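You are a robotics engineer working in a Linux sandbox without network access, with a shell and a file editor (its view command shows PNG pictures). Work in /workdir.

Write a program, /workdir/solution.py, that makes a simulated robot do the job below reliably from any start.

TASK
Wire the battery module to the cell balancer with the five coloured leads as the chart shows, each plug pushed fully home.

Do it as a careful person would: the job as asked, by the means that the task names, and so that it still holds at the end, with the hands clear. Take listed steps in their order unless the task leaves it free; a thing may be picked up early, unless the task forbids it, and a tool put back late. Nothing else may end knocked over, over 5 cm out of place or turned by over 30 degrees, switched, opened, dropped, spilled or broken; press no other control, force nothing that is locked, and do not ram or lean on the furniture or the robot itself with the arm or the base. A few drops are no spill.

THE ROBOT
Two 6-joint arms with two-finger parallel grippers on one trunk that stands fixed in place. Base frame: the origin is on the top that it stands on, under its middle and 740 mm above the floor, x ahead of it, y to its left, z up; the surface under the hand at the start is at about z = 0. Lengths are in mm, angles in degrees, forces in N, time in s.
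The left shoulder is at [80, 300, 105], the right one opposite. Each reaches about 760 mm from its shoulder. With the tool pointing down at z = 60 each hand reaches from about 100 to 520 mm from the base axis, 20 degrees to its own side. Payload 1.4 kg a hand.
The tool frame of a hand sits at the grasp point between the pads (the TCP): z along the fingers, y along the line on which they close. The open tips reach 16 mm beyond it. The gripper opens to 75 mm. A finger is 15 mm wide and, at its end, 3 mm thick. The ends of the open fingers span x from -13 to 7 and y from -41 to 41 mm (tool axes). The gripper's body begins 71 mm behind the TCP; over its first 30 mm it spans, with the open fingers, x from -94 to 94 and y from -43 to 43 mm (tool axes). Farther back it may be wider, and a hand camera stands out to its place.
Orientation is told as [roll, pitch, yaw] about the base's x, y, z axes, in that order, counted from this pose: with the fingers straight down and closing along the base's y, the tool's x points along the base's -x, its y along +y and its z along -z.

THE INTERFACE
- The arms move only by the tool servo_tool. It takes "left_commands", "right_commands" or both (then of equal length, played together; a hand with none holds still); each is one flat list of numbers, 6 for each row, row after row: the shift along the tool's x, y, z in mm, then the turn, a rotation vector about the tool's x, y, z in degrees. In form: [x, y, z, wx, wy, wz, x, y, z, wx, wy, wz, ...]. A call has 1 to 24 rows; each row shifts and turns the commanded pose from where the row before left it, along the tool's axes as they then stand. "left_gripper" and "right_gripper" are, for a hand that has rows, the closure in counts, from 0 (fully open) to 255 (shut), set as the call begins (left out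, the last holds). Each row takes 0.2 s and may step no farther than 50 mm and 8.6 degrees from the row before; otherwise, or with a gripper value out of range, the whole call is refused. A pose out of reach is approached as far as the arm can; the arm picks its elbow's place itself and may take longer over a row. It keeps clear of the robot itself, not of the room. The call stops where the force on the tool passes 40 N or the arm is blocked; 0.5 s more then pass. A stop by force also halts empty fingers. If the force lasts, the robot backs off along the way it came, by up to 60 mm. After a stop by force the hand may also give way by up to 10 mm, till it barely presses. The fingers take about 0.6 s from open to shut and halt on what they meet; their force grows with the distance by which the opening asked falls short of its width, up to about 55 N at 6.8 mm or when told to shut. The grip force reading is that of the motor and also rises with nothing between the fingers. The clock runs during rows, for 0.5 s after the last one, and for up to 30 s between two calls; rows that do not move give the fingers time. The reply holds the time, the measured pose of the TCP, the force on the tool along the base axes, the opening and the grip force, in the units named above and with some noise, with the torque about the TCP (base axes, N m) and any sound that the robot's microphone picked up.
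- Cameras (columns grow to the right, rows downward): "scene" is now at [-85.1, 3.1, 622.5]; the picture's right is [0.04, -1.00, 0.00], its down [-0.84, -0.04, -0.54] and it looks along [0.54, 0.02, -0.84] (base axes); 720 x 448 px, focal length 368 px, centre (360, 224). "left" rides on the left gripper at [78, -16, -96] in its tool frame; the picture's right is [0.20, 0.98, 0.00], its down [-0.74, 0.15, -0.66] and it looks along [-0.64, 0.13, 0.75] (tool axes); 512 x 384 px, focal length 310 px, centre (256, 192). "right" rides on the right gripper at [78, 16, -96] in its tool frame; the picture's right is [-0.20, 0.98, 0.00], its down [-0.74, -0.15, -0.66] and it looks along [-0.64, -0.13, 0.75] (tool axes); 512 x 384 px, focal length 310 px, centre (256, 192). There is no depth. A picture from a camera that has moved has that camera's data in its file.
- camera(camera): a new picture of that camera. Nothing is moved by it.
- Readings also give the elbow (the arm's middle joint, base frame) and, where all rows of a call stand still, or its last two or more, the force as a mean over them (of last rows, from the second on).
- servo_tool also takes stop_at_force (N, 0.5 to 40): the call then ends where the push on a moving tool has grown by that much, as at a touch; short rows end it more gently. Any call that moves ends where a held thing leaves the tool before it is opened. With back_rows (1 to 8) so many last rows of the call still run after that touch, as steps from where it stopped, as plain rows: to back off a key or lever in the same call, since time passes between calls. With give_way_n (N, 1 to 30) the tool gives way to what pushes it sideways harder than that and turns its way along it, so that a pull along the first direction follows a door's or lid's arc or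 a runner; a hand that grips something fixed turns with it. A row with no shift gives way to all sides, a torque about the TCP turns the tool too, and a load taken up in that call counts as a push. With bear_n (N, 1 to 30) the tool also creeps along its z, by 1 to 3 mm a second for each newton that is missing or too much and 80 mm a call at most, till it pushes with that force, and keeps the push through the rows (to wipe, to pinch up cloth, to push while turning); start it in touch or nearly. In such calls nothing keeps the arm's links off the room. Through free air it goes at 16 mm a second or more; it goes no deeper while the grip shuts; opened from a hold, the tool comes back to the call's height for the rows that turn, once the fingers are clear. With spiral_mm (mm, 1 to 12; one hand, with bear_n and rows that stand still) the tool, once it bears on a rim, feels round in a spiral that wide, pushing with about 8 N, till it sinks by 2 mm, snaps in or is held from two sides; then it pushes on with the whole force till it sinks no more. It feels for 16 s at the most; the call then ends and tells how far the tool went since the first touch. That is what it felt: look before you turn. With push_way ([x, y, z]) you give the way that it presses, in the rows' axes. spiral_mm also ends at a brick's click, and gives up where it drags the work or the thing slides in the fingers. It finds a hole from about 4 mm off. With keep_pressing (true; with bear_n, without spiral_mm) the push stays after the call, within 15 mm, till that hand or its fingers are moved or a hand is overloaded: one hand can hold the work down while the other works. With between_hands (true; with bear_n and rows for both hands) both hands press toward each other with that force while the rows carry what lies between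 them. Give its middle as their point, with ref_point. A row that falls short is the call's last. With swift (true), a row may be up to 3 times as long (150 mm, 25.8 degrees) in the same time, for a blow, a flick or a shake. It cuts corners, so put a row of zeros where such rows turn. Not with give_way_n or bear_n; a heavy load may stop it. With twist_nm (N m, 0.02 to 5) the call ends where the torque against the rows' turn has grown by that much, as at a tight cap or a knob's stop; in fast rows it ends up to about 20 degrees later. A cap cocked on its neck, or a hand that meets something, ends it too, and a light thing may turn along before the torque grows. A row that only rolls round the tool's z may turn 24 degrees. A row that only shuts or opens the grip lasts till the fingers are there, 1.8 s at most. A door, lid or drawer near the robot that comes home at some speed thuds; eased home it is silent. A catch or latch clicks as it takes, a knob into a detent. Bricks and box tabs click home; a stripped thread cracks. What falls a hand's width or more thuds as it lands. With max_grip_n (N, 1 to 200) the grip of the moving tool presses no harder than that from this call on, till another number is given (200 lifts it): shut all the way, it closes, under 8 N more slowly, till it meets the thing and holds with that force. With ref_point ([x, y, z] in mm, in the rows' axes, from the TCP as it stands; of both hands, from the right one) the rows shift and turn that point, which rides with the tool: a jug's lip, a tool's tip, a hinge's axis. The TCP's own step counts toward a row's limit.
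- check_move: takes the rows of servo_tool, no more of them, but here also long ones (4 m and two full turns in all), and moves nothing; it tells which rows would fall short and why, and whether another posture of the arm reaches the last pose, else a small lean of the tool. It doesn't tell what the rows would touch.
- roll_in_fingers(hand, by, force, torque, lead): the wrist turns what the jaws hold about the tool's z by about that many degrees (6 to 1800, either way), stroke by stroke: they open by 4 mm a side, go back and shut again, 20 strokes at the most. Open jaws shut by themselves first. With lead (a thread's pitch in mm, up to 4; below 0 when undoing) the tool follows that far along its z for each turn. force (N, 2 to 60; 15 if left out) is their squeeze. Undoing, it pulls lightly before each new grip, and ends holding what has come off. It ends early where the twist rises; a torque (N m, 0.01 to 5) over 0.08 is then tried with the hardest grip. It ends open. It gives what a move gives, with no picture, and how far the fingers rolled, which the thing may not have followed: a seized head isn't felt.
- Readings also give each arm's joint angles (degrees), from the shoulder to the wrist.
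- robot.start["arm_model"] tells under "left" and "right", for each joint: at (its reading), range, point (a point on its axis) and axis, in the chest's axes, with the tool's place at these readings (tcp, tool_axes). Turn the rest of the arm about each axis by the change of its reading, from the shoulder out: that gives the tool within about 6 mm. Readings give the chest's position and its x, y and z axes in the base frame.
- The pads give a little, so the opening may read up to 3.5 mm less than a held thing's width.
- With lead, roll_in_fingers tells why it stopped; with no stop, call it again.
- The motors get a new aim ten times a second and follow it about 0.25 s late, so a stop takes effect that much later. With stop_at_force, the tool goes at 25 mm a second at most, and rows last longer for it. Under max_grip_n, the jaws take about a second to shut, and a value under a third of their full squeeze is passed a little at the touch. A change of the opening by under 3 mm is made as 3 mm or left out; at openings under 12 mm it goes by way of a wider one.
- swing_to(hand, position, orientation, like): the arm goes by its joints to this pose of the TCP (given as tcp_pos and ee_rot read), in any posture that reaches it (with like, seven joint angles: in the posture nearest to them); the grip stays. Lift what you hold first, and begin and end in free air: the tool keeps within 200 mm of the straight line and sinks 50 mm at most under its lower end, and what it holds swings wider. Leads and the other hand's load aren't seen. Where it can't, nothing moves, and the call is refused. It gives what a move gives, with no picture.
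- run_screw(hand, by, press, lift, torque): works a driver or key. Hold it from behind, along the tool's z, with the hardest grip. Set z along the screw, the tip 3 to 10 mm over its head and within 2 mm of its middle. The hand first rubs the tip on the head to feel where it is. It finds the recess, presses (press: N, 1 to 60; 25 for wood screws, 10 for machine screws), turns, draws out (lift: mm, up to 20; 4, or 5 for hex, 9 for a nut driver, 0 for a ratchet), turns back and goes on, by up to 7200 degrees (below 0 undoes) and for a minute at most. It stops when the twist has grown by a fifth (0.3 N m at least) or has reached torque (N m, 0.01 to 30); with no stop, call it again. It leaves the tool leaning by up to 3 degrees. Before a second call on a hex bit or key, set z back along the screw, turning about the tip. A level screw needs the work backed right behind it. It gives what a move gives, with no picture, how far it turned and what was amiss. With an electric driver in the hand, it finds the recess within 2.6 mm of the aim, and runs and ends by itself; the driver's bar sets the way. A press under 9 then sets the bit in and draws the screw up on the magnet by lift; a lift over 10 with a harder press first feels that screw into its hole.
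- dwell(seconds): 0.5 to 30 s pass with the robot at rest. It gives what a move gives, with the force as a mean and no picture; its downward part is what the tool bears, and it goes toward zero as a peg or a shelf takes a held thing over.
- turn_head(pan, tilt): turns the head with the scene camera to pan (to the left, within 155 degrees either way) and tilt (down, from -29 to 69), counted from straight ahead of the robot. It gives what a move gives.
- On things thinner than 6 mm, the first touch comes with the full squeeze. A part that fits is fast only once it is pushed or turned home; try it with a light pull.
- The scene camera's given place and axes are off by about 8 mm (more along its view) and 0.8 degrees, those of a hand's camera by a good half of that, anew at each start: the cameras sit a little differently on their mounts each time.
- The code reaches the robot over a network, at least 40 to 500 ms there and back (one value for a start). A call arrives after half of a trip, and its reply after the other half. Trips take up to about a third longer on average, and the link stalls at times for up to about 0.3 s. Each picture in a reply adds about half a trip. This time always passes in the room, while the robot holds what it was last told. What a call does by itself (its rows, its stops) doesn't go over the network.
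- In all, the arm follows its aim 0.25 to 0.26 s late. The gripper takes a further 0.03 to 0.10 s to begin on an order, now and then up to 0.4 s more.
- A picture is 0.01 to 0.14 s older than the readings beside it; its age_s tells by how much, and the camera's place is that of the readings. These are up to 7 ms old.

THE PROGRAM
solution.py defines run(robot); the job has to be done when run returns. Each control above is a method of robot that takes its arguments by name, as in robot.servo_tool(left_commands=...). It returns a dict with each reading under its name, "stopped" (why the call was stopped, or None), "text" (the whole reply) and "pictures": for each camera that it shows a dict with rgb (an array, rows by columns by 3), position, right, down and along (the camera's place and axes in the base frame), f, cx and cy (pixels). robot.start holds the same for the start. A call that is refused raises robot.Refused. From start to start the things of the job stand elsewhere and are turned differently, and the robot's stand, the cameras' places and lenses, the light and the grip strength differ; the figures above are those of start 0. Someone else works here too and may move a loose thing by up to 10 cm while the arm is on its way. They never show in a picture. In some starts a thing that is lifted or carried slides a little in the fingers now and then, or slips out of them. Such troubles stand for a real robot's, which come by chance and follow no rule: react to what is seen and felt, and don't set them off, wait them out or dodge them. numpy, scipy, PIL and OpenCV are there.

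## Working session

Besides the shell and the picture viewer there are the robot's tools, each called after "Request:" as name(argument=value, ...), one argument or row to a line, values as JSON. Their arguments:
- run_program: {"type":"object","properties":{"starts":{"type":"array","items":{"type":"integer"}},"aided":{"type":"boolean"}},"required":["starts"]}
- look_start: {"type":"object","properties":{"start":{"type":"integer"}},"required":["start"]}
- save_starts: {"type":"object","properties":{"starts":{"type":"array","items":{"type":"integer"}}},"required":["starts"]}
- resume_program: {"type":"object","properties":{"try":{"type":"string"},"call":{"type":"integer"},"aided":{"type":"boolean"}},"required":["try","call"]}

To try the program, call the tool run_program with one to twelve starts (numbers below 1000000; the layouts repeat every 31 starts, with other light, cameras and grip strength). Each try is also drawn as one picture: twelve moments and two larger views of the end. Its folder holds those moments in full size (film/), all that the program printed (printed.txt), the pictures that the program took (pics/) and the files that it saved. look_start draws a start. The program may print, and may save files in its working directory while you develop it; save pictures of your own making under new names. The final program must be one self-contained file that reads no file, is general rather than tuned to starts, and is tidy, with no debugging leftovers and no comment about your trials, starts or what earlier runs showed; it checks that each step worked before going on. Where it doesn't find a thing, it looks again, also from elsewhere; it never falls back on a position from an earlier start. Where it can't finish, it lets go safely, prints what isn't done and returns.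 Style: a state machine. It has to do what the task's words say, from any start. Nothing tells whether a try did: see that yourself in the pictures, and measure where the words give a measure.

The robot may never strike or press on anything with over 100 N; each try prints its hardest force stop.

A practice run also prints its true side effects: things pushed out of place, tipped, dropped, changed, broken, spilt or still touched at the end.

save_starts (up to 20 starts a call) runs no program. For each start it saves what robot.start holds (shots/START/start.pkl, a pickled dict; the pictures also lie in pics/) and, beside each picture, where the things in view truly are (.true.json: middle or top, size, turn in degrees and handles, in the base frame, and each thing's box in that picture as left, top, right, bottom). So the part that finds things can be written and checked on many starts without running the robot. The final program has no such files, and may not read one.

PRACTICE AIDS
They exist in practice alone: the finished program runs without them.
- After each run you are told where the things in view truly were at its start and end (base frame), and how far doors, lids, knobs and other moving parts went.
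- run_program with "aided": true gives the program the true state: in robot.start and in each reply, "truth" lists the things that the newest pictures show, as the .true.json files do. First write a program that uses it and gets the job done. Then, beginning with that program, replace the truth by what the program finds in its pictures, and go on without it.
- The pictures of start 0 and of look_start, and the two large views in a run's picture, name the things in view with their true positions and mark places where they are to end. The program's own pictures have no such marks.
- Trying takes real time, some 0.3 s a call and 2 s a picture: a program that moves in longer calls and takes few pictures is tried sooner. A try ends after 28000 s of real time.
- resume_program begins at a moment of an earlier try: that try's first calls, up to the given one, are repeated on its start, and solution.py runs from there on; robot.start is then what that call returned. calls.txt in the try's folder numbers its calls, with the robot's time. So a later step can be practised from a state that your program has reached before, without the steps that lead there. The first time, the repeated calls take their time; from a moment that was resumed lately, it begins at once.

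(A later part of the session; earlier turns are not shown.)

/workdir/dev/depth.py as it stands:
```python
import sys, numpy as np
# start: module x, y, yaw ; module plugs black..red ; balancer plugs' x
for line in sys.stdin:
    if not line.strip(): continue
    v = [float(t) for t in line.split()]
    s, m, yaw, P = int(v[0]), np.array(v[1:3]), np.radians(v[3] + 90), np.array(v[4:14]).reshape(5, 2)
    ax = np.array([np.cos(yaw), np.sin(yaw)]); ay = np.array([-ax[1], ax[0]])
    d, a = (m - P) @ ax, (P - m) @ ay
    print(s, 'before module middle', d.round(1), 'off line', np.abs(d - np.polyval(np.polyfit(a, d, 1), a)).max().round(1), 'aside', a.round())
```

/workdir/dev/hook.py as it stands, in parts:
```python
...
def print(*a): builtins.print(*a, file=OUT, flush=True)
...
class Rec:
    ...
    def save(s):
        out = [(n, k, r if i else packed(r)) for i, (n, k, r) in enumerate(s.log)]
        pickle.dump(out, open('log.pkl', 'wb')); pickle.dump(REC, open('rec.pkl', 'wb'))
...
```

Request:
run_program(
  starts=[1016,1017,1018,1019,1020,1021,1022,1023],
  aided=false,
)

```text
start 1016: the program ran to its end; ended at 1181 s after 603 calls; force stops 1, the hardest at 40 N; side effects: none; picture: runs/037_start1016/film.png
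truly, at the start (base frame, mm): black balance lead middle [212.0, 110.0, 2.0]; black banana plug middle [322.0, 114.0, 6.0], turned -107.0 degrees; black banana plug middle [302.0, 47.0, 6.0], turned -107.0 degrees; white balance lead middle [215.0, -109.0, 3.0]; white banana plug middle [325.0, -118.0, 6.0], turned -112.0 degrees; white banana plug middle [296.0, -182.0, 6.0], turned -115.0 degrees; yellow balance lead middle [342.0, 249.0, 2.0]; yellow banana plug middle [447.0, 282.0, 6.0], turned -91.0 degrees; yellow banana plug middle [446.0, 212.0, 6.0], turned -91.0 degrees; blue balance lead middle [367.0, -294.0, 2.0]; blue banana plug middle [470.0, -255.0, 6.0], turned -88.0 degrees; blue banana plug middle [472.0, -324.0, 6.0], turned -88.0 degrees; red balance lead middle [209.0, -35.0, 3.0]; red banana plug middle [313.0, 5.0, 6.0], turned -88.0 degrees; red banana plug middle [314.0, -66.0, 6.0], turned -86.0 degrees; tapped module middle [472.0, 83.0, 57.0], turned -91.0 degrees
truly, at the end (base frame, mm): black balance lead middle [323.0, 25.0, 23.0]; black banana plug middle [395.0, 152.0, 40.0], turned -90.0 degrees; black banana plug middle [410.0, -70.0, 40.0], turned -90.0 degrees; white balance lead middle [335.0, -2.0, 32.0]; white banana plug middle [410.0, -104.0, 40.0], turned -90.0 degrees; white banana plug middle [395.0, 118.0, 40.0], turned -90.0 degrees; yellow balance lead middle [321.0, -22.0, 32.0]; yellow banana plug middle [410.0, -138.0, 40.0], turned -90.0 degrees; yellow banana plug middle [395.0, 84.0, 40.0], turned -91.0 degrees; blue balance lead middle [327.0, -58.0, 30.0]; blue banana plug middle [410.0, -172.0, 40.0], turned -90.0 degrees; blue banana plug middle [394.0, 50.0, 40.0], turned -90.0 degrees; red balance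 lead middle [316.0, -97.0, 17.0]; red banana plug middle [394.0, 16.0, 40.0], turned -91.0 degrees; red banana plug middle [410.0, -206.0, 40.0], turned -90.0 degrees
grasp: the fingers don't have the barrel
draw_clear: the lead is caught
All ten plugs are home.

start 1017: the program ran to its end; ended at 1143 s after 603 calls; force stops 0; side effects: none; picture: runs/037_start1017/film.png
truly, at the start (base frame, mm): black balance lead middle [229.0, 150.0, 2.0]; black banana plug middle [336.0, 178.0, 6.0], turned -94.0 degrees; black banana plug middle [331.0, 108.0, 6.0], turned -94.0 degrees; white balance lead middle [186.0, -85.0, 3.0]; white banana plug middle [286.0, -60.0, 6.0], turned -99.0 degrees; white banana plug middle [292.0, -122.0, 6.0], turned -92.0 degrees; yellow balance lead middle [319.0, 333.0, 2.0]; yellow banana plug middle [429.0, 329.0, 6.0], turned -111.0 degrees; yellow banana plug middle [404.0, 264.0, 6.0], turned -111.0 degrees; blue balance lead middle [377.0, -220.0, 2.0]; blue banana plug middle [493.0, -208.0, 6.0], turned -115.0 degrees; blue banana plug middle [464.0, -271.0, 6.0], turned -115.0 degrees; red balance lead middle [245.0, 0.0, 4.0]; red banana plug middle [337.0, 62.0, 6.0], turned -75.0 degrees; red banana plug middle [354.0, -6.0, 6.0], turned -75.0 degrees; tapped module middle [472.0, 124.0, 57.0], turned -93.0 degrees
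truly, at the end (base frame, mm): black balance lead middle [318.0, 96.0, 20.0]; black banana plug middle [399.0, 196.0, 40.0], turned -93.0 degrees; black banana plug middle [410.0, -20.0, 40.0], turned -90.0 degrees; white balance lead middle [354.0, 53.0, 31.0]; white banana plug middle [397.0, 162.0, 40.0], turned -93.0 degrees; white banana plug middle [410.0, -54.0, 40.0], turned -90.0 degrees; yellow balance lead middle [326.0, 27.0, 33.0]; yellow banana plug middle [410.0, -88.0, 40.0], turned -91.0 degrees; yellow banana plug middle [395.0, 128.0, 40.0], turned -93.0 degrees; blue balance lead middle [325.0, -13.0, 30.0]; blue banana plug middle [410.0, -122.0, 40.0], turned -90.0 degrees; blue banana plug middle [394.0, 94.0, 40.0], turned -93.0 degrees; red balance lead middle [314.0, -46.0, 15.0]; red banana plug middle [392.0, 60.0, 40.0], turned -93.0 degrees; red banana plug middle [410.0, -156.0, 40.0], turned -90.0 degrees
draw_clear: the arm was stopped
draw_clear: the lead is caught
All ten plugs are home.

start 1018: the program ran to its end; ended at 989 s after 526 calls; force stops 0; side effects: none; picture: runs/037_start1018/film.png
truly, at the start (base frame, mm): black balance lead middle [207.0, 106.0, 3.0]; black banana plug middle [317.0, 109.0, 6.0], turned -107.0 degrees; black banana plug middle [296.0, 42.0, 6.0], turned -107.0 degrees; white balance lead middle [141.0, -99.0, 2.0]; white banana plug middle [237.0, -46.0, 6.0], turned -80.0 degrees; white banana plug middle [250.0, -115.0, 6.0], turned -80.0 degrees; yellow balance lead middle [277.0, 283.0, 2.0]; yellow banana plug middle [387.0, 287.0, 6.0], turned -107.0 degrees; yellow banana plug middle [367.0, 220.0, 6.0], turned -107.0 degrees; blue balance lead middle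 [241.0, -277.0, 2.0]; blue banana plug middle [344.0, -238.0, 6.0], turned -88.0 degrees; blue banana plug middle [346.0, -308.0, 6.0], turned -88.0 degrees; red balance lead middle [262.0, 65.0, 2.0]; red banana plug middle [372.0, 63.0, 6.0], turned -109.0 degrees; red banana plug middle [349.0, -3.0, 6.0], turned -109.0 degrees; tapped module middle [494.0, 76.0, 57.0], turned -93.0 degrees
truly, at the end (base frame, mm): black balance lead middle [330.0, 47.0, 18.0]; black banana plug middle [420.0, 148.0, 40.0], turned -93.0 degrees; black banana plug middle [410.0, -70.0, 40.0], turned -90.0 degrees; white balance lead middle [326.0, 7.0, 22.0]; white banana plug middle [418.0, 114.0, 40.0], turned -93.0 degrees; white banana plug middle [410.0, -104.0, 40.0], turned -90.0 degrees; yellow balance lead middle [336.0, -21.0, 33.0]; yellow banana plug middle [410.0, -138.0, 40.0], turned -90.0 degrees; yellow banana plug middle [417.0, 80.0, 40.0], turned -92.0 degrees; blue balance lead middle [336.0, -57.0, 32.0]; blue banana plug middle [410.0, -172.0, 40.0], turned -90.0 degrees; blue banana plug middle [415.0, 46.0, 40.0], turned -92.0 degrees; red balance lead middle [344.0, -83.0, 26.0]; red banana plug middle [410.0, -206.0, 40.0], turned -90.0 degrees; red banana plug middle [413.0, 12.0, 40.0], turned -92.0 degrees
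The white plug hasn't snapped into the balancer yet.
All ten plugs are home.

start 1019: the program ran to its end; ended at 708 s after 454 calls; force stops 0; side effects: none; picture: runs/037_start1019/film.png
truly, at the start (base frame, mm): black balance lead middle [209.0, 53.0, 2.0]; black banana plug middle [305.0, 108.0, 6.0], turned -79.0 degrees; black banana plug middle [318.0, 39.0, 6.0], turned -79.0 degrees; white balance lead middle [177.0, -88.0, 3.0]; white banana plug middle [285.0, -112.0, 6.0], turned -121.0 degrees; white banana plug middle [249.0, -172.0, 6.0], turned -121.0 degrees; yellow balance lead middle [206.0, 177.0, 2.0]; yellow banana plug middle [305.0, 225.0, 6.0], turned -83.0 degrees; yellow banana plug middle [314.0, 156.0, 6.0], turned -83.0 degrees; blue balance lead middle [245.0, -194.0, 2.0]; blue banana plug middle [352.0, -217.0, 6.0], turned -121.0 degrees; blue banana plug middle [316.0, -278.0, 6.0], turned -121.0 degrees; red balance lead middle [267.0, -63.0, 7.0]; red banana plug middle [364.0, -12.0, 6.0], turned -80.0 degrees; red banana plug middle [376.0, -81.0, 6.0], turned -80.0 degrees; tapped module middle [526.0, 81.0, 57.0], turned -77.0 degrees
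truly, at the end (base frame, mm): black balance lead middle [330.0, 30.0, 19.0]; black banana plug middle [435.0, 130.0, 40.0], turned -77.0 degrees; black banana plug middle [410.0, -70.0, 40.0], turned -90.0 degrees; white balance lead middle [353.0, -15.0, 31.0]; white banana plug middle [410.0, -104.0, 40.0], turned -90.0 degrees; white banana plug middle [443.0, 96.0, 40.0], turned -77.0 degrees; yellow balance lead middle [348.0, -34.0, 30.0]; yellow banana plug middle [410.0, -138.0, 40.0], turned -90.0 degrees; yellow banana plug middle [451.0, 63.0, 40.0], turned -77.0 degrees; blue balance lead middle [351.0, -69.0, 35.0]; blue banana plug middle [410.0, -172.0, 40.0], turned -90.0 degrees; blue banana plug middle [458.0, 30.0, 40.0], turned -78.0 degrees; red balance lead middle [348.0, -102.0, 20.0]; red banana plug middle [466.0, -3.0, 40.0], turned -77.0 degrees; red banana plug middle [410.0, -206.0, 40.0], turned -90.0 degrees
let_go: a pose is out of reach
All ten plugs are home.

start 1020: the program ran to its end; ended at 726 s after 410 calls; force stops 0; side effects: none; picture: runs/037_start1020/film.png
truly, at the start (base frame, mm): black balance lead middle [251.0, 5.0, 2.0]; black banana plug middle [359.0, 28.0, 6.0], turned -97.0 degrees; black banana plug middle [351.0, -41.0, 6.0], turned -97.0 degrees; white balance lead middle [201.0, -287.0, 2.0]; white banana plug middle [275.0, -206.0, 6.0], turned -61.0 degrees; white banana plug middle [309.0, -267.0, 6.0], turned -61.0 degrees; yellow balance lead middle [314.0, 139.0, 2.0]; yellow banana plug middle [395.0, 214.0, 6.0], turned -66.0 degrees; yellow banana plug middle [423.0, 150.0, 6.0], turned -66.0 degrees; blue balance lead middle [281.0, -421.0, 2.0]; blue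 banana plug middle [380.0, -373.0, 6.0], turned -83.0 degrees; blue banana plug middle [389.0, -442.0, 6.0], turned -83.0 degrees; red balance lead middle [271.0, -155.0, 2.0]; red banana plug middle [373.0, -125.0, 6.0], turned -86.0 degrees; red banana plug middle [378.0, -194.0, 6.0], turned -86.0 degrees; tapped module middle [497.0, -14.0, 57.0], turned -85.0 degrees
truly, at the end (base frame, mm): black balance lead middle [323.0, -63.0, 19.0]; black banana plug middle [414.0, 46.0, 40.0], turned -84.0 degrees; black banana plug middle [410.0, -170.0, 40.0], turned -90.0 degrees; white balance lead middle [325.0, -97.0, 21.0]; white banana plug middle [417.0, 13.0, 40.0], turned -84.0 degrees; white banana plug middle [410.0, -204.0, 40.0], turned -90.0 degrees; yellow balance lead middle [338.0, -128.0, 32.0]; yellow banana plug middle [410.0, -238.0, 40.0], turned -91.0 degrees; yellow banana plug middle [420.0, -21.0, 40.0], turned -84.0 degrees; blue balance lead middle [337.0, -159.0, 32.0]; blue banana plug middle [410.0, -272.0, 40.0], turned -90.0 degrees; blue banana plug middle [423.0, -55.0, 40.0], turned -85.0 degrees; red balance lead middle [330.0, -194.0, 18.0]; red banana plug middle [427.0, -89.0, 40.0], turned -84.0 degrees; red banana plug middle [410.0, -306.0, 40.0], turned -89.0 degrees
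let_go: a pose is out of reach
All ten plugs are home.

start 1021: the program ran to its end; ended at 911 s after 493 calls; force stops 1, the hardest at 40 N; side effects: none; picture: runs/037_start1021/film.png
truly, at the start (base frame, mm): black balance lead middle [349.0, 252.0, 3.0]; black banana plug middle [447.0, 213.0, 6.0], turned -128.0 degrees; black banana plug middle [415.0, 162.0, 6.0], turned -132.0 degrees; white balance lead middle [203.0, 71.0, 2.0]; white banana plug middle [307.0, 37.0, 6.0], turned -127.0 degrees; white banana plug middle [266.0, -19.0, 6.0], turned -127.0 degrees; yellow balance lead middle [511.0, 359.0, 2.0]; yellow banana plug middle [592.0, 284.0, 6.0], turned -151.0 degrees; yellow banana plug middle [531.0, 251.0, 6.0], turned -151.0 degrees; blue balance lead middle [150.0, -45.0, 2.0]; blue banana plug middle [251.0, -88.0, 6.0], turned -132.0 degrees; blue banana plug middle [205.0, -140.0, 6.0], turned -132.0 degrees; red balance lead middle [298.0, 177.0, 2.0]; red banana plug middle [389.0, 117.0, 6.0], turned -141.0 degrees; red banana plug middle [334.0, 73.0, 6.0], turned -142.0 degrees; tapped module middle [568.0, 64.0, 57.0], turned -117.0 degrees
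truly, at the end (base frame, mm): black balance lead middle [382.0, 131.0, 27.0]; black banana plug middle [530.0, 160.0, 40.0], turned -117.0 degrees; black banana plug middle [382.0, 14.0, 40.0], turned -135.0 degrees; white balance lead middle [366.0, 118.0, 22.0]; white banana plug middle [515.0, 129.0, 40.0], turned -117.0 degrees; white banana plug middle [358.0, -10.0, 40.0], turned -135.0 degrees; yellow balance lead middle [361.0, 80.0, 31.0]; yellow banana plug middle [334.0, -34.0, 40.0], turned -135.0 degrees; yellow banana plug middle [499.0, 99.0, 40.0], turned -117.0 degrees; blue balance lead middle [339.0, 61.0, 35.0]; blue banana plug middle [310.0, -58.0, 40.0], turned -135.0 degrees; blue banana plug middle [484.0, 68.0, 40.0], turned -116.0 degrees; red balance lead middle [315.0, 41.0, 18.0]; red banana plug middle [469.0, 38.0, 40.0], turned -117.0 degrees; red banana plug middle [286.0, -82.0, 40.0], turned -135.0 degrees
lift: the hand is held back
shed: the arm was stopped
The black plug doesn't look home in the balancer.
regrip: there is no clear way
All ten plugs are home.

start 1022: the program ran to its end; ended at 985 s after 568 calls; force stops 0; side effects: none; picture: runs/037_start1022/film.png
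truly, at the start (base frame, mm): black balance lead middle [245.0, 36.0, 3.0]; black banana plug middle [332.0, 107.0, 6.0], turned -70.0 degrees; black banana plug middle [353.0, 41.0, 6.0], turned -70.0 degrees; white balance lead middle [212.0, -99.0, 4.0]; white banana plug middle [321.0, -113.0, 6.0], turned -115.0 degrees; white banana plug middle [292.0, -176.0, 6.0], turned -117.0 degrees; yellow balance lead middle [328.0, 234.0, 2.0]; yellow banana plug middle [408.0, 309.0, 6.0], turned -65.0 degrees; yellow banana plug middle [437.0, 246.0, 6.0], turned -65.0 degrees; blue balance lead middle [337.0, -321.0, 2.0]; blue banana plug middle [444.0, -295.0, 6.0], turned -95.0 degrees; blue banana plug middle [438.0, -365.0, 6.0], turned -95.0 degrees; red balance lead middle [239.0, -37.0, 3.0]; red banana plug middle [346.0, -3.0, 6.0], turned -85.0 degrees; red banana plug middle [341.0, -71.0, 6.0], turned -94.0 degrees; tapped module middle [468.0, 74.0, 57.0], turned -90.0 degrees
truly, at the end (base frame, mm): black balance lead middle [328.0, 24.0, 26.0]; black banana plug middle [410.0, -70.0, 40.0], turned -90.0 degrees; black banana plug middle [390.0, 141.0, 40.0], turned -89.0 degrees; white balance lead middle [311.0, -6.0, 19.0]; white banana plug middle [390.0, 107.0, 40.0], turned -89.0 degrees; white banana plug middle [410.0, -104.0, 40.0], turned -90.0 degrees; yellow balance lead middle [317.0, -32.0, 30.0]; yellow banana plug middle [410.0, -138.0, 40.0], turned -91.0 degrees; yellow banana plug middle [391.0, 73.0, 40.0], turned -89.0 degrees; blue balance lead middle [319.0, -67.0, 33.0]; blue banana plug middle [410.0, -172.0, 40.0], turned -90.0 degrees; blue banana plug middle [391.0, 39.0, 40.0], turned -89.0 degrees; red balance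 lead middle [318.0, -86.0, 18.0]; red banana plug middle [391.0, 5.0, 40.0], turned -90.0 degrees; red banana plug middle [410.0, -206.0, 40.0], turned -90.0 degrees
draw_clear: the lead is caught
grasp: the fingers don't have the barrel
All ten plugs are home.

start 1023: the program ran to its end; ended at 1161 s after 588 calls; force stops 0; side effects: none; picture: runs/037_start1023/film.png
truly, at the start (base frame, mm): black balance lead middle [173.0, 129.0, 2.0]; black banana plug middle [279.0, 155.0, 6.0], turned -95.0 degrees; black banana plug middle [274.0, 86.0, 6.0], turned -95.0 degrees; white balance lead middle [139.0, -25.0, 4.0]; white banana plug middle [240.0, 18.0, 6.0], turned -85.0 degrees; white banana plug middle [246.0, -51.0, 6.0], turned -85.0 degrees; yellow balance lead middle [299.0, 389.0, 2.0]; yellow banana plug middle [407.0, 372.0, 6.0], turned -117.0 degrees; yellow banana plug middle [375.0, 310.0, 6.0], turned -117.0 degrees; blue balance lead middle [330.0, -330.0, 2.0]; blue banana plug middle [399.0, -245.0, 6.0], turned -57.0 degrees; blue banana plug middle [437.0, -303.0, 6.0], turned -57.0 degrees; red balance lead middle [201.0, 20.0, 2.0]; red banana plug middle [305.0, 55.0, 6.0], turned -90.0 degrees; red banana plug middle [305.0, -15.0, 6.0], turned -90.0 degrees; tapped module middle [463.0, 122.0, 57.0], turned -93.0 degrees
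truly, at the end (base frame, mm): black balance lead middle [293.0, 107.0, 23.0]; black banana plug middle [389.0, 194.0, 40.0], turned -93.0 degrees; black banana plug middle [360.0, -20.0, 40.0], turned -90.0 degrees; white balance lead middle [300.0, 52.0, 25.0]; white banana plug middle [387.0, 159.0, 40.0], turned -92.0 degrees; white banana plug middle [360.0, -54.0, 40.0], turned -90.0 degrees; yellow balance lead middle [292.0, 34.0, 36.0]; yellow banana plug middle [360.0, -88.0, 40.0], turned -90.0 degrees; yellow banana plug middle [386.0, 126.0, 40.0], turned -93.0 degrees; blue balance lead middle [290.0, -10.0, 33.0]; blue banana plug middle [360.0, -122.0, 40.0], turned -91.0 degrees; blue banana plug middle [384.0, 92.0, 40.0], turned -93.0 degrees; red balance lead middle [284.0, -43.0, 17.0]; red banana plug middle [383.0, 58.0, 40.0], turned -93.0 degrees; red banana plug middle [360.0, -156.0, 40.0], turned -90.0 degrees
enter: the plug has slipped in the fingers
The blue plug doesn't look home in the balancer.
All ten plugs are home.
```

```bash
cd /workdir && python3 dev/depth.py <<'E'
1016 472 83 -91 395 152 395 118 395 84 394 50 394 16
1017 472 124 -93 399 196 397 162 395 128 394 94 392 60
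1018 494 76 -93 420 148 418 114 417 80 415 46 413 12
1019 526 81 -77 435 130 443 96 451 63 458 30 466 -3
1020 497 -14 -85 414 46 417 13 420 -21 423 -55 427 -89
1021 568 64 -117 530 160 515 129 499 99 484 68 469 38
1022 468 74 -90 390 141 390 107 391 73 391 39 391 5
1023 463 122 -93 389 194 387 159 386 126 384 92 383 58
E
python3 - <<'E'
from PIL import Image, ImageDraw
import glob
ds = sorted(glob.glob('/workdir/runs/03[67]_start*'))
ims = [Image.open(sorted(glob.glob(d + '/film/*.png'))[-1]).convert('RGB') for d in ds]
print(ims[0].size)
W, H = 400, 250
out = Image.new('RGB', (4 * W, 4 * H))
for i, (d, im) in enumerate(zip(ds, ims)):
    w, h = im.size
    t = im.crop((int(.25 * w), int(.1 * h), int(.75 * w), int(.6 * h))).resize((W, H), Image.LANCZOS)
    ImageDraw.Draw(t).text((4, 4), d[-4:], fill='red'); out.paste(t, (i % 4 * W, i // 4 * H))
out.save('/workdir/tmp/ends_036_037.png')
E
```

```text
1016 before module middle [78.2 77.6 77.  77.4 76.8] off line 0.4 aside [ 68.  34.  -0. -34. -68.]
1017 before module middle [76.7 76.9 77.1 76.3 76.5] off line 0.4 aside [ 68.  34.  -0. -34. -68.]
1018 before module middle [77.7 77.9 77.1 77.3 77.5] off line 0.4 aside [ 68.  34.  -0. -34. -68.]
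1019 before module middle [77.6 77.5 77.1 77.7 77.4] off line 0.3 aside [ 68.  33.  -1. -34. -68.]
1020 before module middle [77.5 77.3 77.3 77.3 76.3] off line 0.4 aside [ 67.  34.  -0. -34. -69.]
1021 before module middle [77.4 76.7 77.4 76.7 76.4] off line 0.4 aside [ 68.  34.  -0. -35. -68.]
1022 before module middle [78. 78. 77. 77. 77.] off line 0.4 aside [ 67.  33.  -1. -35. -69.]
1023 before module middle [77.7 77.8 77.1 77.3 76.5] off line 0.3 aside [ 68.  33.  -0. -34. -68.]
(640, 400)
```

View /workdir/tmp/ends_036_037.png

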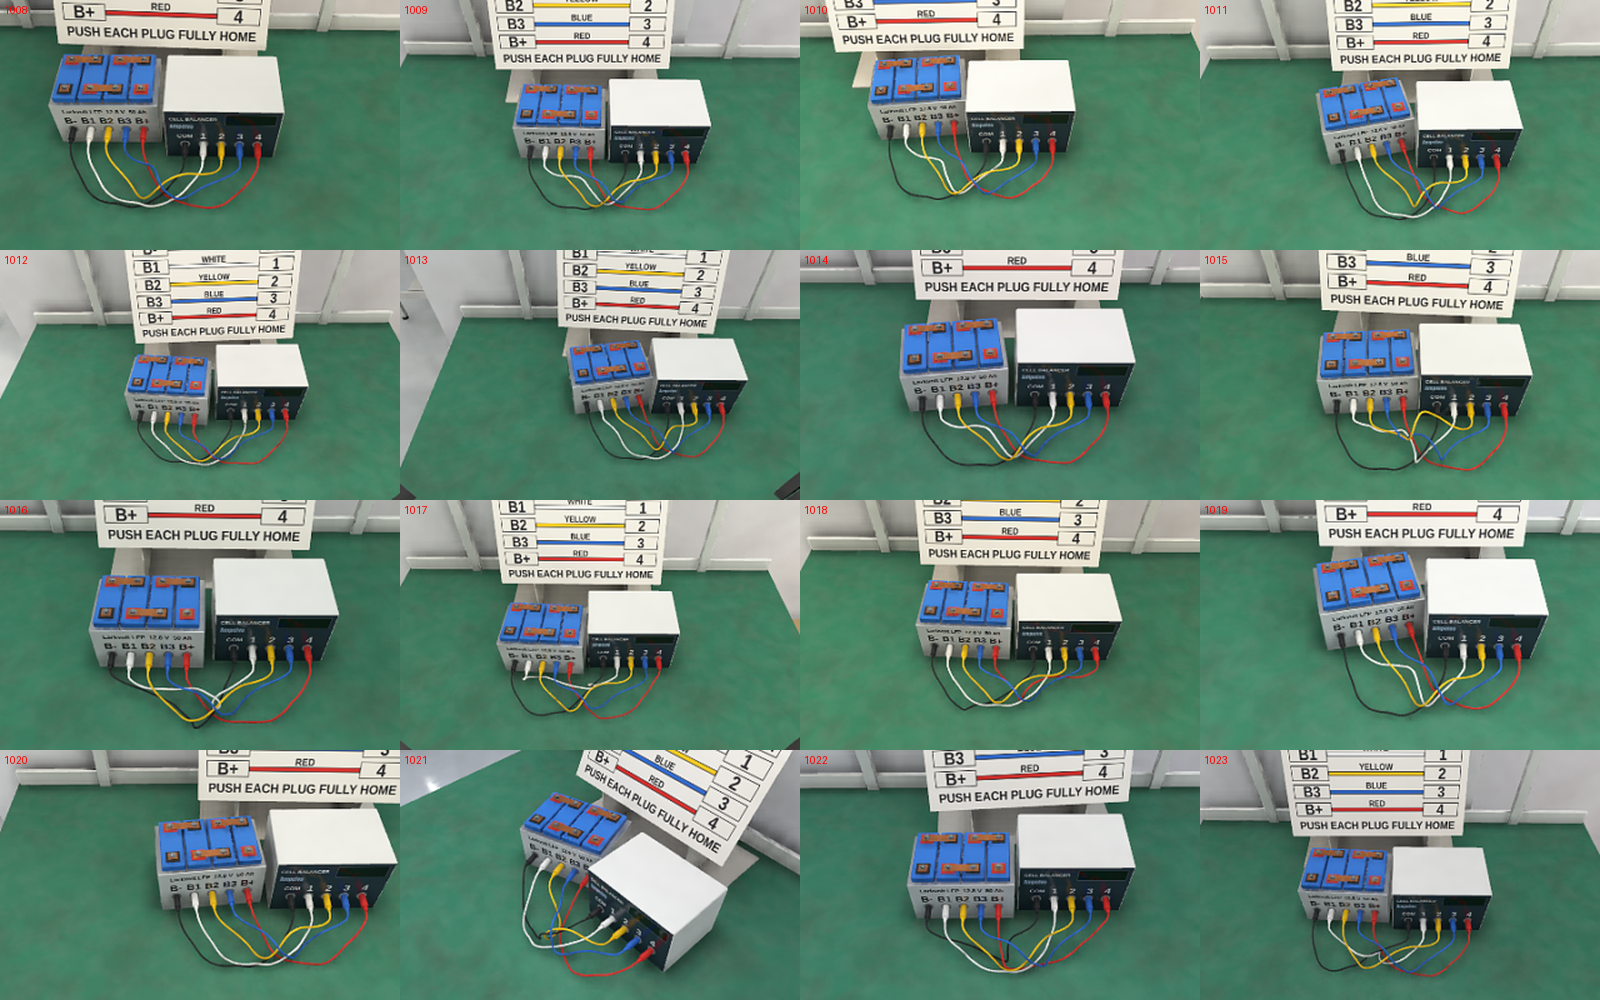

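Request:
run_program(
  starts=[1024,1025,1026,1027,1028,1029,1030,1031],
  aided=false,
)

```text
start 1024: the program ran to its end; ended at 888 s after 515 calls; force stops 0; side effects: none; picture: runs/038_start1024/film.png
truly, at the start (base frame, mm): black balance lead middle [250.0, 1.0, 2.0]; black banana plug middle [353.0, 39.0, 6.0], turned -88.0 degrees; black banana plug middle [355.0, -31.0, 6.0], turned -88.0 degrees; white balance lead middle [169.0, -165.0, 2.0]; white banana plug middle [260.0, -103.0, 6.0], turned -74.0 degrees; white banana plug middle [279.0, -170.0, 6.0], turned -74.0 degrees; yellow balance lead middle [350.0, 276.0, 2.0]; yellow banana plug middle [458.0, 298.0, 6.0], turned -97.0 degrees; yellow banana plug middle [449.0, 229.0, 6.0], turned -97.0 degrees; blue balance lead middle [324.0, -246.0, 2.0]; blue banana plug middle [428.0, -282.0, 6.0], turned -128.0 degrees; blue banana plug middle [385.0, -337.0, 6.0], turned -128.0 degrees; red balance lead middle [262.0, -121.0, 4.0]; red banana plug middle [358.0, -69.0, 6.0], turned -78.0 degrees; red banana plug middle [372.0, -138.0, 6.0], turned -78.0 degrees; tapped module middle [514.0, 79.0, 57.0], turned -89.0 degrees
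truly, at the end (base frame, mm): black balance lead middle [336.0, 42.0, 18.0]; black banana plug middle [436.0, 147.0, 40.0], turned -89.0 degrees; black banana plug middle [410.0, -70.0, 40.0], turned -90.0 degrees; white balance lead middle [335.0, 10.0, 21.0]; white banana plug middle [437.0, 113.0, 40.0], turned -89.0 degrees; white banana plug middle [410.0, -104.0, 40.0], turned -90.0 degrees; yellow balance lead middle [344.0, -24.0, 31.0]; yellow banana plug middle [410.0, -138.0, 40.0], turned -90.0 degrees; yellow banana plug middle [437.0, 79.0, 40.0], turned -89.0 degrees; blue balance lead middle [334.0, -56.0, 24.0]; blue banana plug middle [437.0, 45.0, 40.0], turned -89.0 degrees; blue banana plug middle [410.0, -172.0, 40.0], turned -90.0 degrees; red balance lead middle [335.0, -92.0, 22.0]; red banana plug middle [438.0, 11.0, 40.0], turned -89.0 degrees; red banana plug middle [410.0, -206.0, 40.0], turned -90.0 degrees
draw_clear: a pose is out of reach
All ten plugs are home.

start 1025: the program ran to its end; ended at 1111 s after 666 calls; force stops 1, the hardest at 40 N; side effects: none; picture: runs/038_start1025/film.png
truly, at the start (base frame, mm): black balance lead middle [273.0, 57.0, 2.0]; black banana plug middle [380.0, 79.0, 6.0], turned -97.0 degrees; black banana plug middle [372.0, 10.0, 6.0], turned -97.0 degrees; white balance lead middle [248.0, -161.0, 2.0]; white banana plug middle [358.0, -160.0, 6.0], turned -108.0 degrees; white banana plug middle [336.0, -227.0, 6.0], turned -108.0 degrees; yellow balance lead middle [291.0, 280.0, 2.0]; yellow banana plug middle [400.0, 260.0, 6.0], turned -119.0 degrees; yellow banana plug middle [366.0, 199.0, 6.0], turned -119.0 degrees; blue balance lead middle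 [348.0, -304.0, 2.0]; blue banana plug middle [462.0, -313.0, 6.0], turned -122.0 degrees; blue banana plug middle [425.0, -372.0, 6.0], turned -122.0 degrees; red balance lead middle [230.0, -101.0, 4.0]; red banana plug middle [324.0, -42.0, 6.0], turned -77.0 degrees; red banana plug middle [339.0, -110.0, 6.0], turned -75.0 degrees; tapped module middle [524.0, 23.0, 57.0], turned -85.0 degrees
truly, at the end (base frame, mm): black balance lead middle [335.0, -14.0, 19.0]; black banana plug middle [441.0, 83.0, 40.0], turned -85.0 degrees; black banana plug middle [410.0, -120.0, 40.0], turned -90.0 degrees; white balance lead middle [336.0, -50.0, 21.0]; white banana plug middle [444.0, 50.0, 40.0], turned -85.0 degrees; white banana plug middle [410.0, -154.0, 40.0], turned -90.0 degrees; yellow balance lead middle [351.0, -87.0, 33.0]; yellow banana plug middle [410.0, -188.0, 40.0], turned -90.0 degrees; yellow banana plug middle [447.0, 16.0, 40.0], turned -85.0 degrees; blue balance lead middle [338.0, -121.0, 29.0]; blue banana plug middle [450.0, -18.0, 40.0], turned -85.0 degrees; blue banana plug middle [410.0, -222.0, 40.0], turned -90.0 degrees; red balance lead middle [342.0, -145.0, 19.0]; red banana plug middle [453.0, -52.0, 40.0], turned -85.0 degrees; red banana plug middle [410.0, -256.0, 40.0], turned -90.0 degrees
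enter: the pin didn't find the hole
The white plug doesn't look home in the balancer.
All ten plugs are home.

start 1026: the program ran to its end; ended at 1088 s after 518 calls; force stops 0; side effects: none; picture: runs/038_start1026/film.png
truly, at the start (base frame, mm): black balance lead middle [210.0, 125.0, 2.0]; black banana plug middle [320.0, 135.0, 6.0], turned -103.0 degrees; black banana plug middle [304.0, 67.0, 6.0], turned -103.0 degrees; white balance lead middle [175.0, -129.0, 3.0]; white banana plug middle [249.0, -48.0, 6.0], turned -60.0 degrees; white banana plug middle [284.0, -108.0, 6.0], turned -61.0 degrees; yellow balance lead middle [356.0, 261.0, 2.0]; yellow banana plug middle [444.0, 326.0, 6.0], turned -72.0 degrees; yellow banana plug middle [465.0, 260.0, 6.0], turned -72.0 degrees; blue balance lead middle [263.0, -337.0, 2.0]; blue banana plug middle [341.0, -260.0, 6.0], turned -64.0 degrees; blue banana plug middle [372.0, -323.0, 6.0], turned -64.0 degrees; red balance lead middle [257.0, -32.0, 2.0]; red banana plug middle [361.0, 5.0, 6.0], turned -89.0 degrees; red banana plug middle [362.0, -65.0, 6.0], turned -89.0 degrees; tapped module middle [502.0, 70.0, 57.0], turned -90.0 degrees
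truly, at the end (base frame, mm): black balance lead middle [328.0, 38.0, 20.0]; black banana plug middle [425.0, 138.0, 40.0], turned -90.0 degrees; black banana plug middle [410.0, -70.0, 40.0], turned -90.0 degrees; white balance lead middle [383.0, 14.0, 88.0]; white banana plug middle [425.0, 104.0, 40.0], turned -90.0 degrees; white banana plug middle [410.0, -104.0, 40.0], turned -90.0 degrees; yellow balance lead middle [337.0, -26.0, 31.0]; yellow banana plug middle [410.0, -138.0, 40.0], turned -90.0 degrees; yellow banana plug middle [424.0, 70.0, 40.0], turned -90.0 degrees; blue balance lead middle [340.0, -62.0, 33.0]; blue banana plug middle [410.0, -172.0, 40.0], turned -90.0 degrees; blue banana plug middle [425.0, 36.0, 40.0], turned -90.0 degrees; red balance lead middle [328.0, -99.0, 18.0]; red banana plug middle [425.0, 2.0, 40.0], turned -90.0 degrees; red banana plug middle [410.0, -206.0, 40.0], turned -90.0 degrees
All ten plugs are home.

start 1027: the program ran to its end; ended at 897 s after 505 calls; force stops 0; side effects: none; picture: runs/038_start1027/film.png
truly, at the start (base frame, mm): black balance lead middle [193.0, 160.0, 2.0]; black banana plug middle [303.0, 164.0, 6.0], turned -106.0 degrees; black banana plug middle [284.0, 97.0, 6.0], turned -106.0 degrees; white balance lead middle [182.0, -80.0, 2.0]; white banana plug middle [287.0, -47.0, 6.0], turned -91.0 degrees; white banana plug middle [286.0, -116.0, 6.0], turned -91.0 degrees; yellow balance lead middle [332.0, 308.0, 2.0]; yellow banana plug middle [431.0, 355.0, 6.0], turned -83.0 degrees; yellow banana plug middle [440.0, 286.0, 6.0], turned -83.0 degrees; blue balance lead middle [213.0, -250.0, 2.0]; blue banana plug middle [285.0, -167.0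, 6.0], turned -59.0 degrees; blue banana plug middle [321.0, -227.0, 6.0], turned -59.0 degrees; red balance lead middle [211.0, 32.0, 2.0]; red banana plug middle [319.0, 56.0, 6.0], turned -96.0 degrees; red banana plug middle [312.0, -14.0, 6.0], turned -96.0 degrees; tapped module middle [465.0, 132.0, 57.0], turned -83.0 degrees
truly, at the end (base frame, mm): black balance lead middle [280.0, 85.0, 19.0]; black banana plug middle [380.0, 190.0, 40.0], turned -83.0 degrees; black banana plug middle [360.0, -20.0, 40.0], turned -90.0 degrees; white balance lead middle [282.0, 52.0, 21.0]; white banana plug middle [384.0, 156.0, 40.0], turned -83.0 degrees; white banana plug middle [360.0, -54.0, 40.0], turned -90.0 degrees; yellow balance lead middle [291.0, 19.0, 31.0]; yellow banana plug middle [360.0, -88.0, 40.0], turned -90.0 degrees; yellow banana plug middle [388.0, 123.0, 40.0], turned -83.0 degrees; blue balance lead middle [328.0, -3.0, 28.0]; blue banana plug middle [392.0, 89.0, 40.0], turned -83.0 degrees; blue banana plug middle [360.0, -122.0, 40.0], turned -91.0 degrees; red balance lead middle [287.0, -45.0, 25.0]; red banana plug middle [396.0, 55.0, 40.0], turned -83.0 degrees; red banana plug middle [360.0, -156.0, 40.0], turned -91.0 degrees
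carry: the plug has slipped in the fingers
All ten plugs are home.

start 1028: the program ran to its end; ended at 740 s after 440 calls; force stops 0; side effects: none; picture: runs/038_start1028/film.png
truly, at the start (base frame, mm): black balance lead middle [249.0, 152.0, 3.0]; black banana plug middle [360.0, 129.0, 6.0], turned -118.0 degrees; black banana plug middle [319.0, 70.0, 6.0], turned -121.0 degrees; white balance lead middle [141.0, -43.0, 3.0]; white banana plug middle [251.0, -37.0, 6.0], turned -105.0 degrees; white banana plug middle [232.0, -104.0, 6.0], turned -105.0 degrees; yellow balance lead middle [216.0, 190.0, 3.0]; yellow banana plug middle [310.0, 247.0, 6.0], turned -77.0 degrees; yellow banana plug middle [326.0, 179.0, 6.0], turned -82.0 degrees; blue balance lead middle [288.0, -327.0, 2.0]; blue banana plug middle [392.0, -292.0, 6.0], turned -90.0 degrees; blue banana plug middle [392.0, -362.0, 6.0], turned -90.0 degrees; red balance lead middle [242.0, -26.0, 3.0]; red banana plug middle [356.0, -8.0, 6.0], turned -118.0 degrees; red banana plug middle [323.0, -70.0, 6.0], turned -118.0 degrees; tapped module middle [476.0, 90.0, 57.0], turned -86.0 degrees
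truly, at the end (base frame, mm): black balance lead middle [316.0, 35.0, 20.0]; black banana plug middle [395.0, 152.0, 40.0], turned -86.0 degrees; black banana plug middle [410.0, -70.0, 40.0], turned -90.0 degrees; white balance lead middle [317.0, -2.0, 19.0]; white banana plug middle [397.0, 118.0, 40.0], turned -86.0 degrees; white banana plug middle [410.0, -104.0, 40.0], turned -90.0 degrees; yellow balance lead middle [322.0, -22.0, 27.0]; yellow banana plug middle [410.0, -138.0, 40.0], turned -90.0 degrees; yellow banana plug middle [399.0, 84.0, 40.0], turned -86.0 degrees; blue balance lead middle [330.0, -62.0, 34.0]; blue banana plug middle [410.0, -172.0, 40.0], turned -90.0 degrees; blue banana plug middle [402.0, 50.0, 40.0], turned -86.0 degrees; red balance lead middle [323.0, -105.0, 17.0]; red banana plug middle [404.0, 17.0, 40.0], turned -86.0 degrees; red banana plug middle [410.0, -206.0, 40.0], turned -90.0 degrees
All ten plugs are home.

start 1029: the program ran to its end; ended at 763 s after 479 calls; force stops 0; side effects: none; picture: runs/038_start1029/film.png
truly, at the start (base frame, mm): black balance lead middle [207.0, 124.0, 2.0]; black banana plug middle [317.0, 133.0, 6.0], turned -104.0 degrees; black banana plug middle [300.0, 65.0, 6.0], turned -104.0 degrees; white balance lead middle [232.0, -160.0, 2.0]; white banana plug middle [333.0, -116.0, 6.0], turned -86.0 degrees; white banana plug middle [338.0, -186.0, 6.0], turned -86.0 degrees; yellow balance lead middle [340.0, 255.0, 2.0]; yellow banana plug middle [418.0, 333.0, 6.0], turned -64.0 degrees; yellow banana plug middle [449.0, 270.0, 6.0], turned -64.0 degrees; blue balance lead middle [368.0, -277.0, 2.0]; blue banana plug middle [477.0,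 -287.0, 6.0], turned -114.0 degrees; blue banana plug middle [449.0, -351.0, 6.0], turned -114.0 degrees; red balance lead middle [201.0, -24.0, 2.0]; red banana plug middle [299.0, 24.0, 6.0], turned -82.0 degrees; red banana plug middle [309.0, -45.0, 6.0], turned -82.0 degrees; tapped module middle [481.0, 81.0, 57.0], turned -92.0 degrees
truly, at the end (base frame, mm): black balance lead middle [321.0, 41.0, 18.0]; black banana plug middle [406.0, 151.0, 40.0], turned -91.0 degrees; black banana plug middle [410.0, -70.0, 40.0], turned -90.0 degrees; white balance lead middle [330.0, 3.0, 32.0]; white banana plug middle [410.0, -104.0, 40.0], turned -90.0 degrees; white banana plug middle [405.0, 117.0, 40.0], turned -91.0 degrees; yellow balance lead middle [326.0, -22.0, 31.0]; yellow banana plug middle [410.0, -138.0, 40.0], turned -90.0 degrees; yellow banana plug middle [404.0, 83.0, 40.0], turned -91.0 degrees; blue balance lead middle [330.0, -58.0, 31.0]; blue banana plug middle [410.0, -172.0, 40.0], turned -90.0 degrees; blue banana plug middle [403.0, 49.0, 40.0], turned -91.0 degrees; red balance lead middle [320.0, -96.0, 17.0]; red banana plug middle [402.0, 15.0, 40.0], turned -91.0 degrees; red banana plug middle [410.0, -206.0, 40.0], turned -90.0 degrees
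enter: the plug has slipped in the fingers
All ten plugs are home.

start 1030: the program ran to its end; ended at 1055 s after 545 calls; force stops 0; side effects: none; picture: runs/038_start1030/film.png
truly, at the start (base frame, mm): black balance lead middle [295.0, 78.0, 2.0]; black banana plug middle [354.0, 170.0, 6.0], turned -56.0 degrees; black banana plug middle [399.0, 114.0, 6.0], turned -53.0 degrees; white balance lead middle [196.0, -137.0, 2.0]; white banana plug middle [275.0, -60.0, 6.0], turned -64.0 degrees; white banana plug middle [305.0, -123.0, 6.0], turned -64.0 degrees; yellow balance lead middle [339.0, 353.0, 2.0]; yellow banana plug middle [445.0, 325.0, 6.0], turned -124.0 degrees; yellow banana plug middle [406.0, 266.0, 6.0], turned -124.0 degrees; blue balance lead middle [366.0, -231.0, 2.0]; blue banana plug middle [476.0, -240.0, 6.0], turned -113.0 degrees; blue banana plug middle [448.0, -304.0, 6.0], turned -113.0 degrees; red balance lead middle [251.0, 62.0, 4.0]; red banana plug middle [360.0, 53.0, 6.0], turned -113.0 degrees; red banana plug middle [335.0, -10.0, 6.0], turned -114.0 degrees; tapped module middle [523.0, 124.0, 57.0], turned -94.0 degrees
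truly, at the end (base frame, mm): black balance lead middle [345.0, 97.0, 18.0]; black banana plug middle [452.0, 197.0, 40.0], turned -94.0 degrees; black banana plug middle [410.0, -20.0, 40.0], turned -90.0 degrees; white balance lead middle [343.0, 64.0, 22.0]; white banana plug middle [449.0, 163.0, 40.0], turned -94.0 degrees; white banana plug middle [410.0, -54.0, 40.0], turned -90.0 degrees; yellow balance lead middle [351.0, 32.0, 30.0]; yellow banana plug middle [410.0, -88.0, 40.0], turned -91.0 degrees; yellow banana plug middle [446.0, 129.0, 40.0], turned -94.0 degrees; blue balance lead middle [351.0, -4.0, 32.0]; blue banana plug middle [410.0, -122.0, 40.0], turned -90.0 degrees; blue banana plug middle [444.0, 95.0, 40.0], turned -94.0 degrees; red balance lead middle [340.0, -38.0, 19.0]; red banana plug middle [441.0, 62.0, 40.0], turned -94.0 degrees; red banana plug middle [410.0, -156.0, 40.0], turned -90.0 degrees
enter: the plug has slipped in the fingers
All ten plugs are home.

start 1031: the program ran to its end; ended at 2822 s after 1178 calls; force stops 0; side effects: none; picture: runs/038_start1031/film.png
truly, at the start (base frame, mm): black balance lead middle [215.0, 89.0, 3.0]; black banana plug middle [321.0, 120.0, 6.0], turned -92.0 degrees; black banana plug middle [318.0, 50.0, 6.0], turned -92.0 degrees; white balance lead middle [242.0, -174.0, 2.0]; white banana plug middle [333.0, -113.0, 6.0], turned -75.0 degrees; white banana plug middle [352.0, -180.0, 6.0], turned -75.0 degrees; yellow balance lead middle [220.0, 259.0, 2.0]; yellow banana plug middle [326.0, 230.0, 6.0], turned -124.0 degrees; yellow banana plug middle [287.0, 172.0, 6.0], turned -124.0 degrees; blue balance lead middle [380.0, -317.0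, 2.0]; blue banana plug middle [474.0, -259.0, 6.0], turned -77.0 degrees; blue banana plug middle [489.0, -327.0, 6.0], turned -77.0 degrees; red balance lead middle [248.0, 46.0, 2.0]; red banana plug middle [351.0, 84.0, 6.0], turned -89.0 degrees; red banana plug middle [353.0, 14.0, 6.0], turned -89.0 degrees; tapped module middle [487.0, 87.0, 57.0], turned -84.0 degrees
truly, at the end (base frame, mm): black balance lead middle [278.0, 128.0, 12.0]; black banana plug middle [344.0, 136.0, 6.0], turned -107.0 degrees; black banana plug middle [403.0, 147.0, 40.0], turned -84.0 degrees; white balance lead middle [329.0, 1.0, 32.0]; white banana plug middle [410.0, -104.0, 40.0], turned -90.0 degrees; white banana plug middle [407.0, 113.0, 40.0], turned -84.0 degrees; yellow balance lead middle [379.0, -59.0, 41.0]; yellow banana plug middle [411.0, 79.0, 40.0], turned -84.0 degrees; yellow banana plug middle [410.0, -138.0, 40.0], turned 93.0 degrees; blue balance lead middle [337.0, -62.0, 35.0]; blue banana plug middle [410.0, -172.0, 40.0], turned -90.0 degrees; blue banana plug middle [414.0, 46.0, 40.0], turned -84.0 degrees; red balance lead middle [329.0, -102.0, 30.0]; red banana plug middle [410.0, -206.0, 40.0], turned -90.0 degrees; red banana plug middle [418.0, 12.0, 40.0], turned -84.0 degrees
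lift: the arm was stopped
The blue plug hasn't snapped into the balancer yet.
survey: no plug can be taken
survey: no plug can be taken
survey: no plug can be taken
survey: no plug can be taken
survey: no plug can be taken
survey: no plug can be taken
survey: no plug can be taken
survey: no plug can be taken
survey: no plug can be taken
survey: no plug can be taken
survey: no plug can be taken
survey: no plug can be taken
survey: no plug can be taken
survey: no plug can be taken
survey: no plug can be taken
survey: no plug can be taken
survey: no plug can be taken
survey: no plug can be taken
survey: no plug can be taken
survey: no plug can be taken
survey: no plug can be taken
survey: no plug can be taken
survey: no plug can be taken
survey: no plug can be taken
survey: no plug can be taken
survey: no plug can be taken
survey: no plug can be taken
survey: no plug can be taken
survey: no plug can be taken
survey: no plug can be taken
survey: no plug can be taken
survey: no plug can be taken
survey: no plug can be taken
survey: no plug can be taken
survey: no plug can be taken
Not done: black lead to the balancer
```

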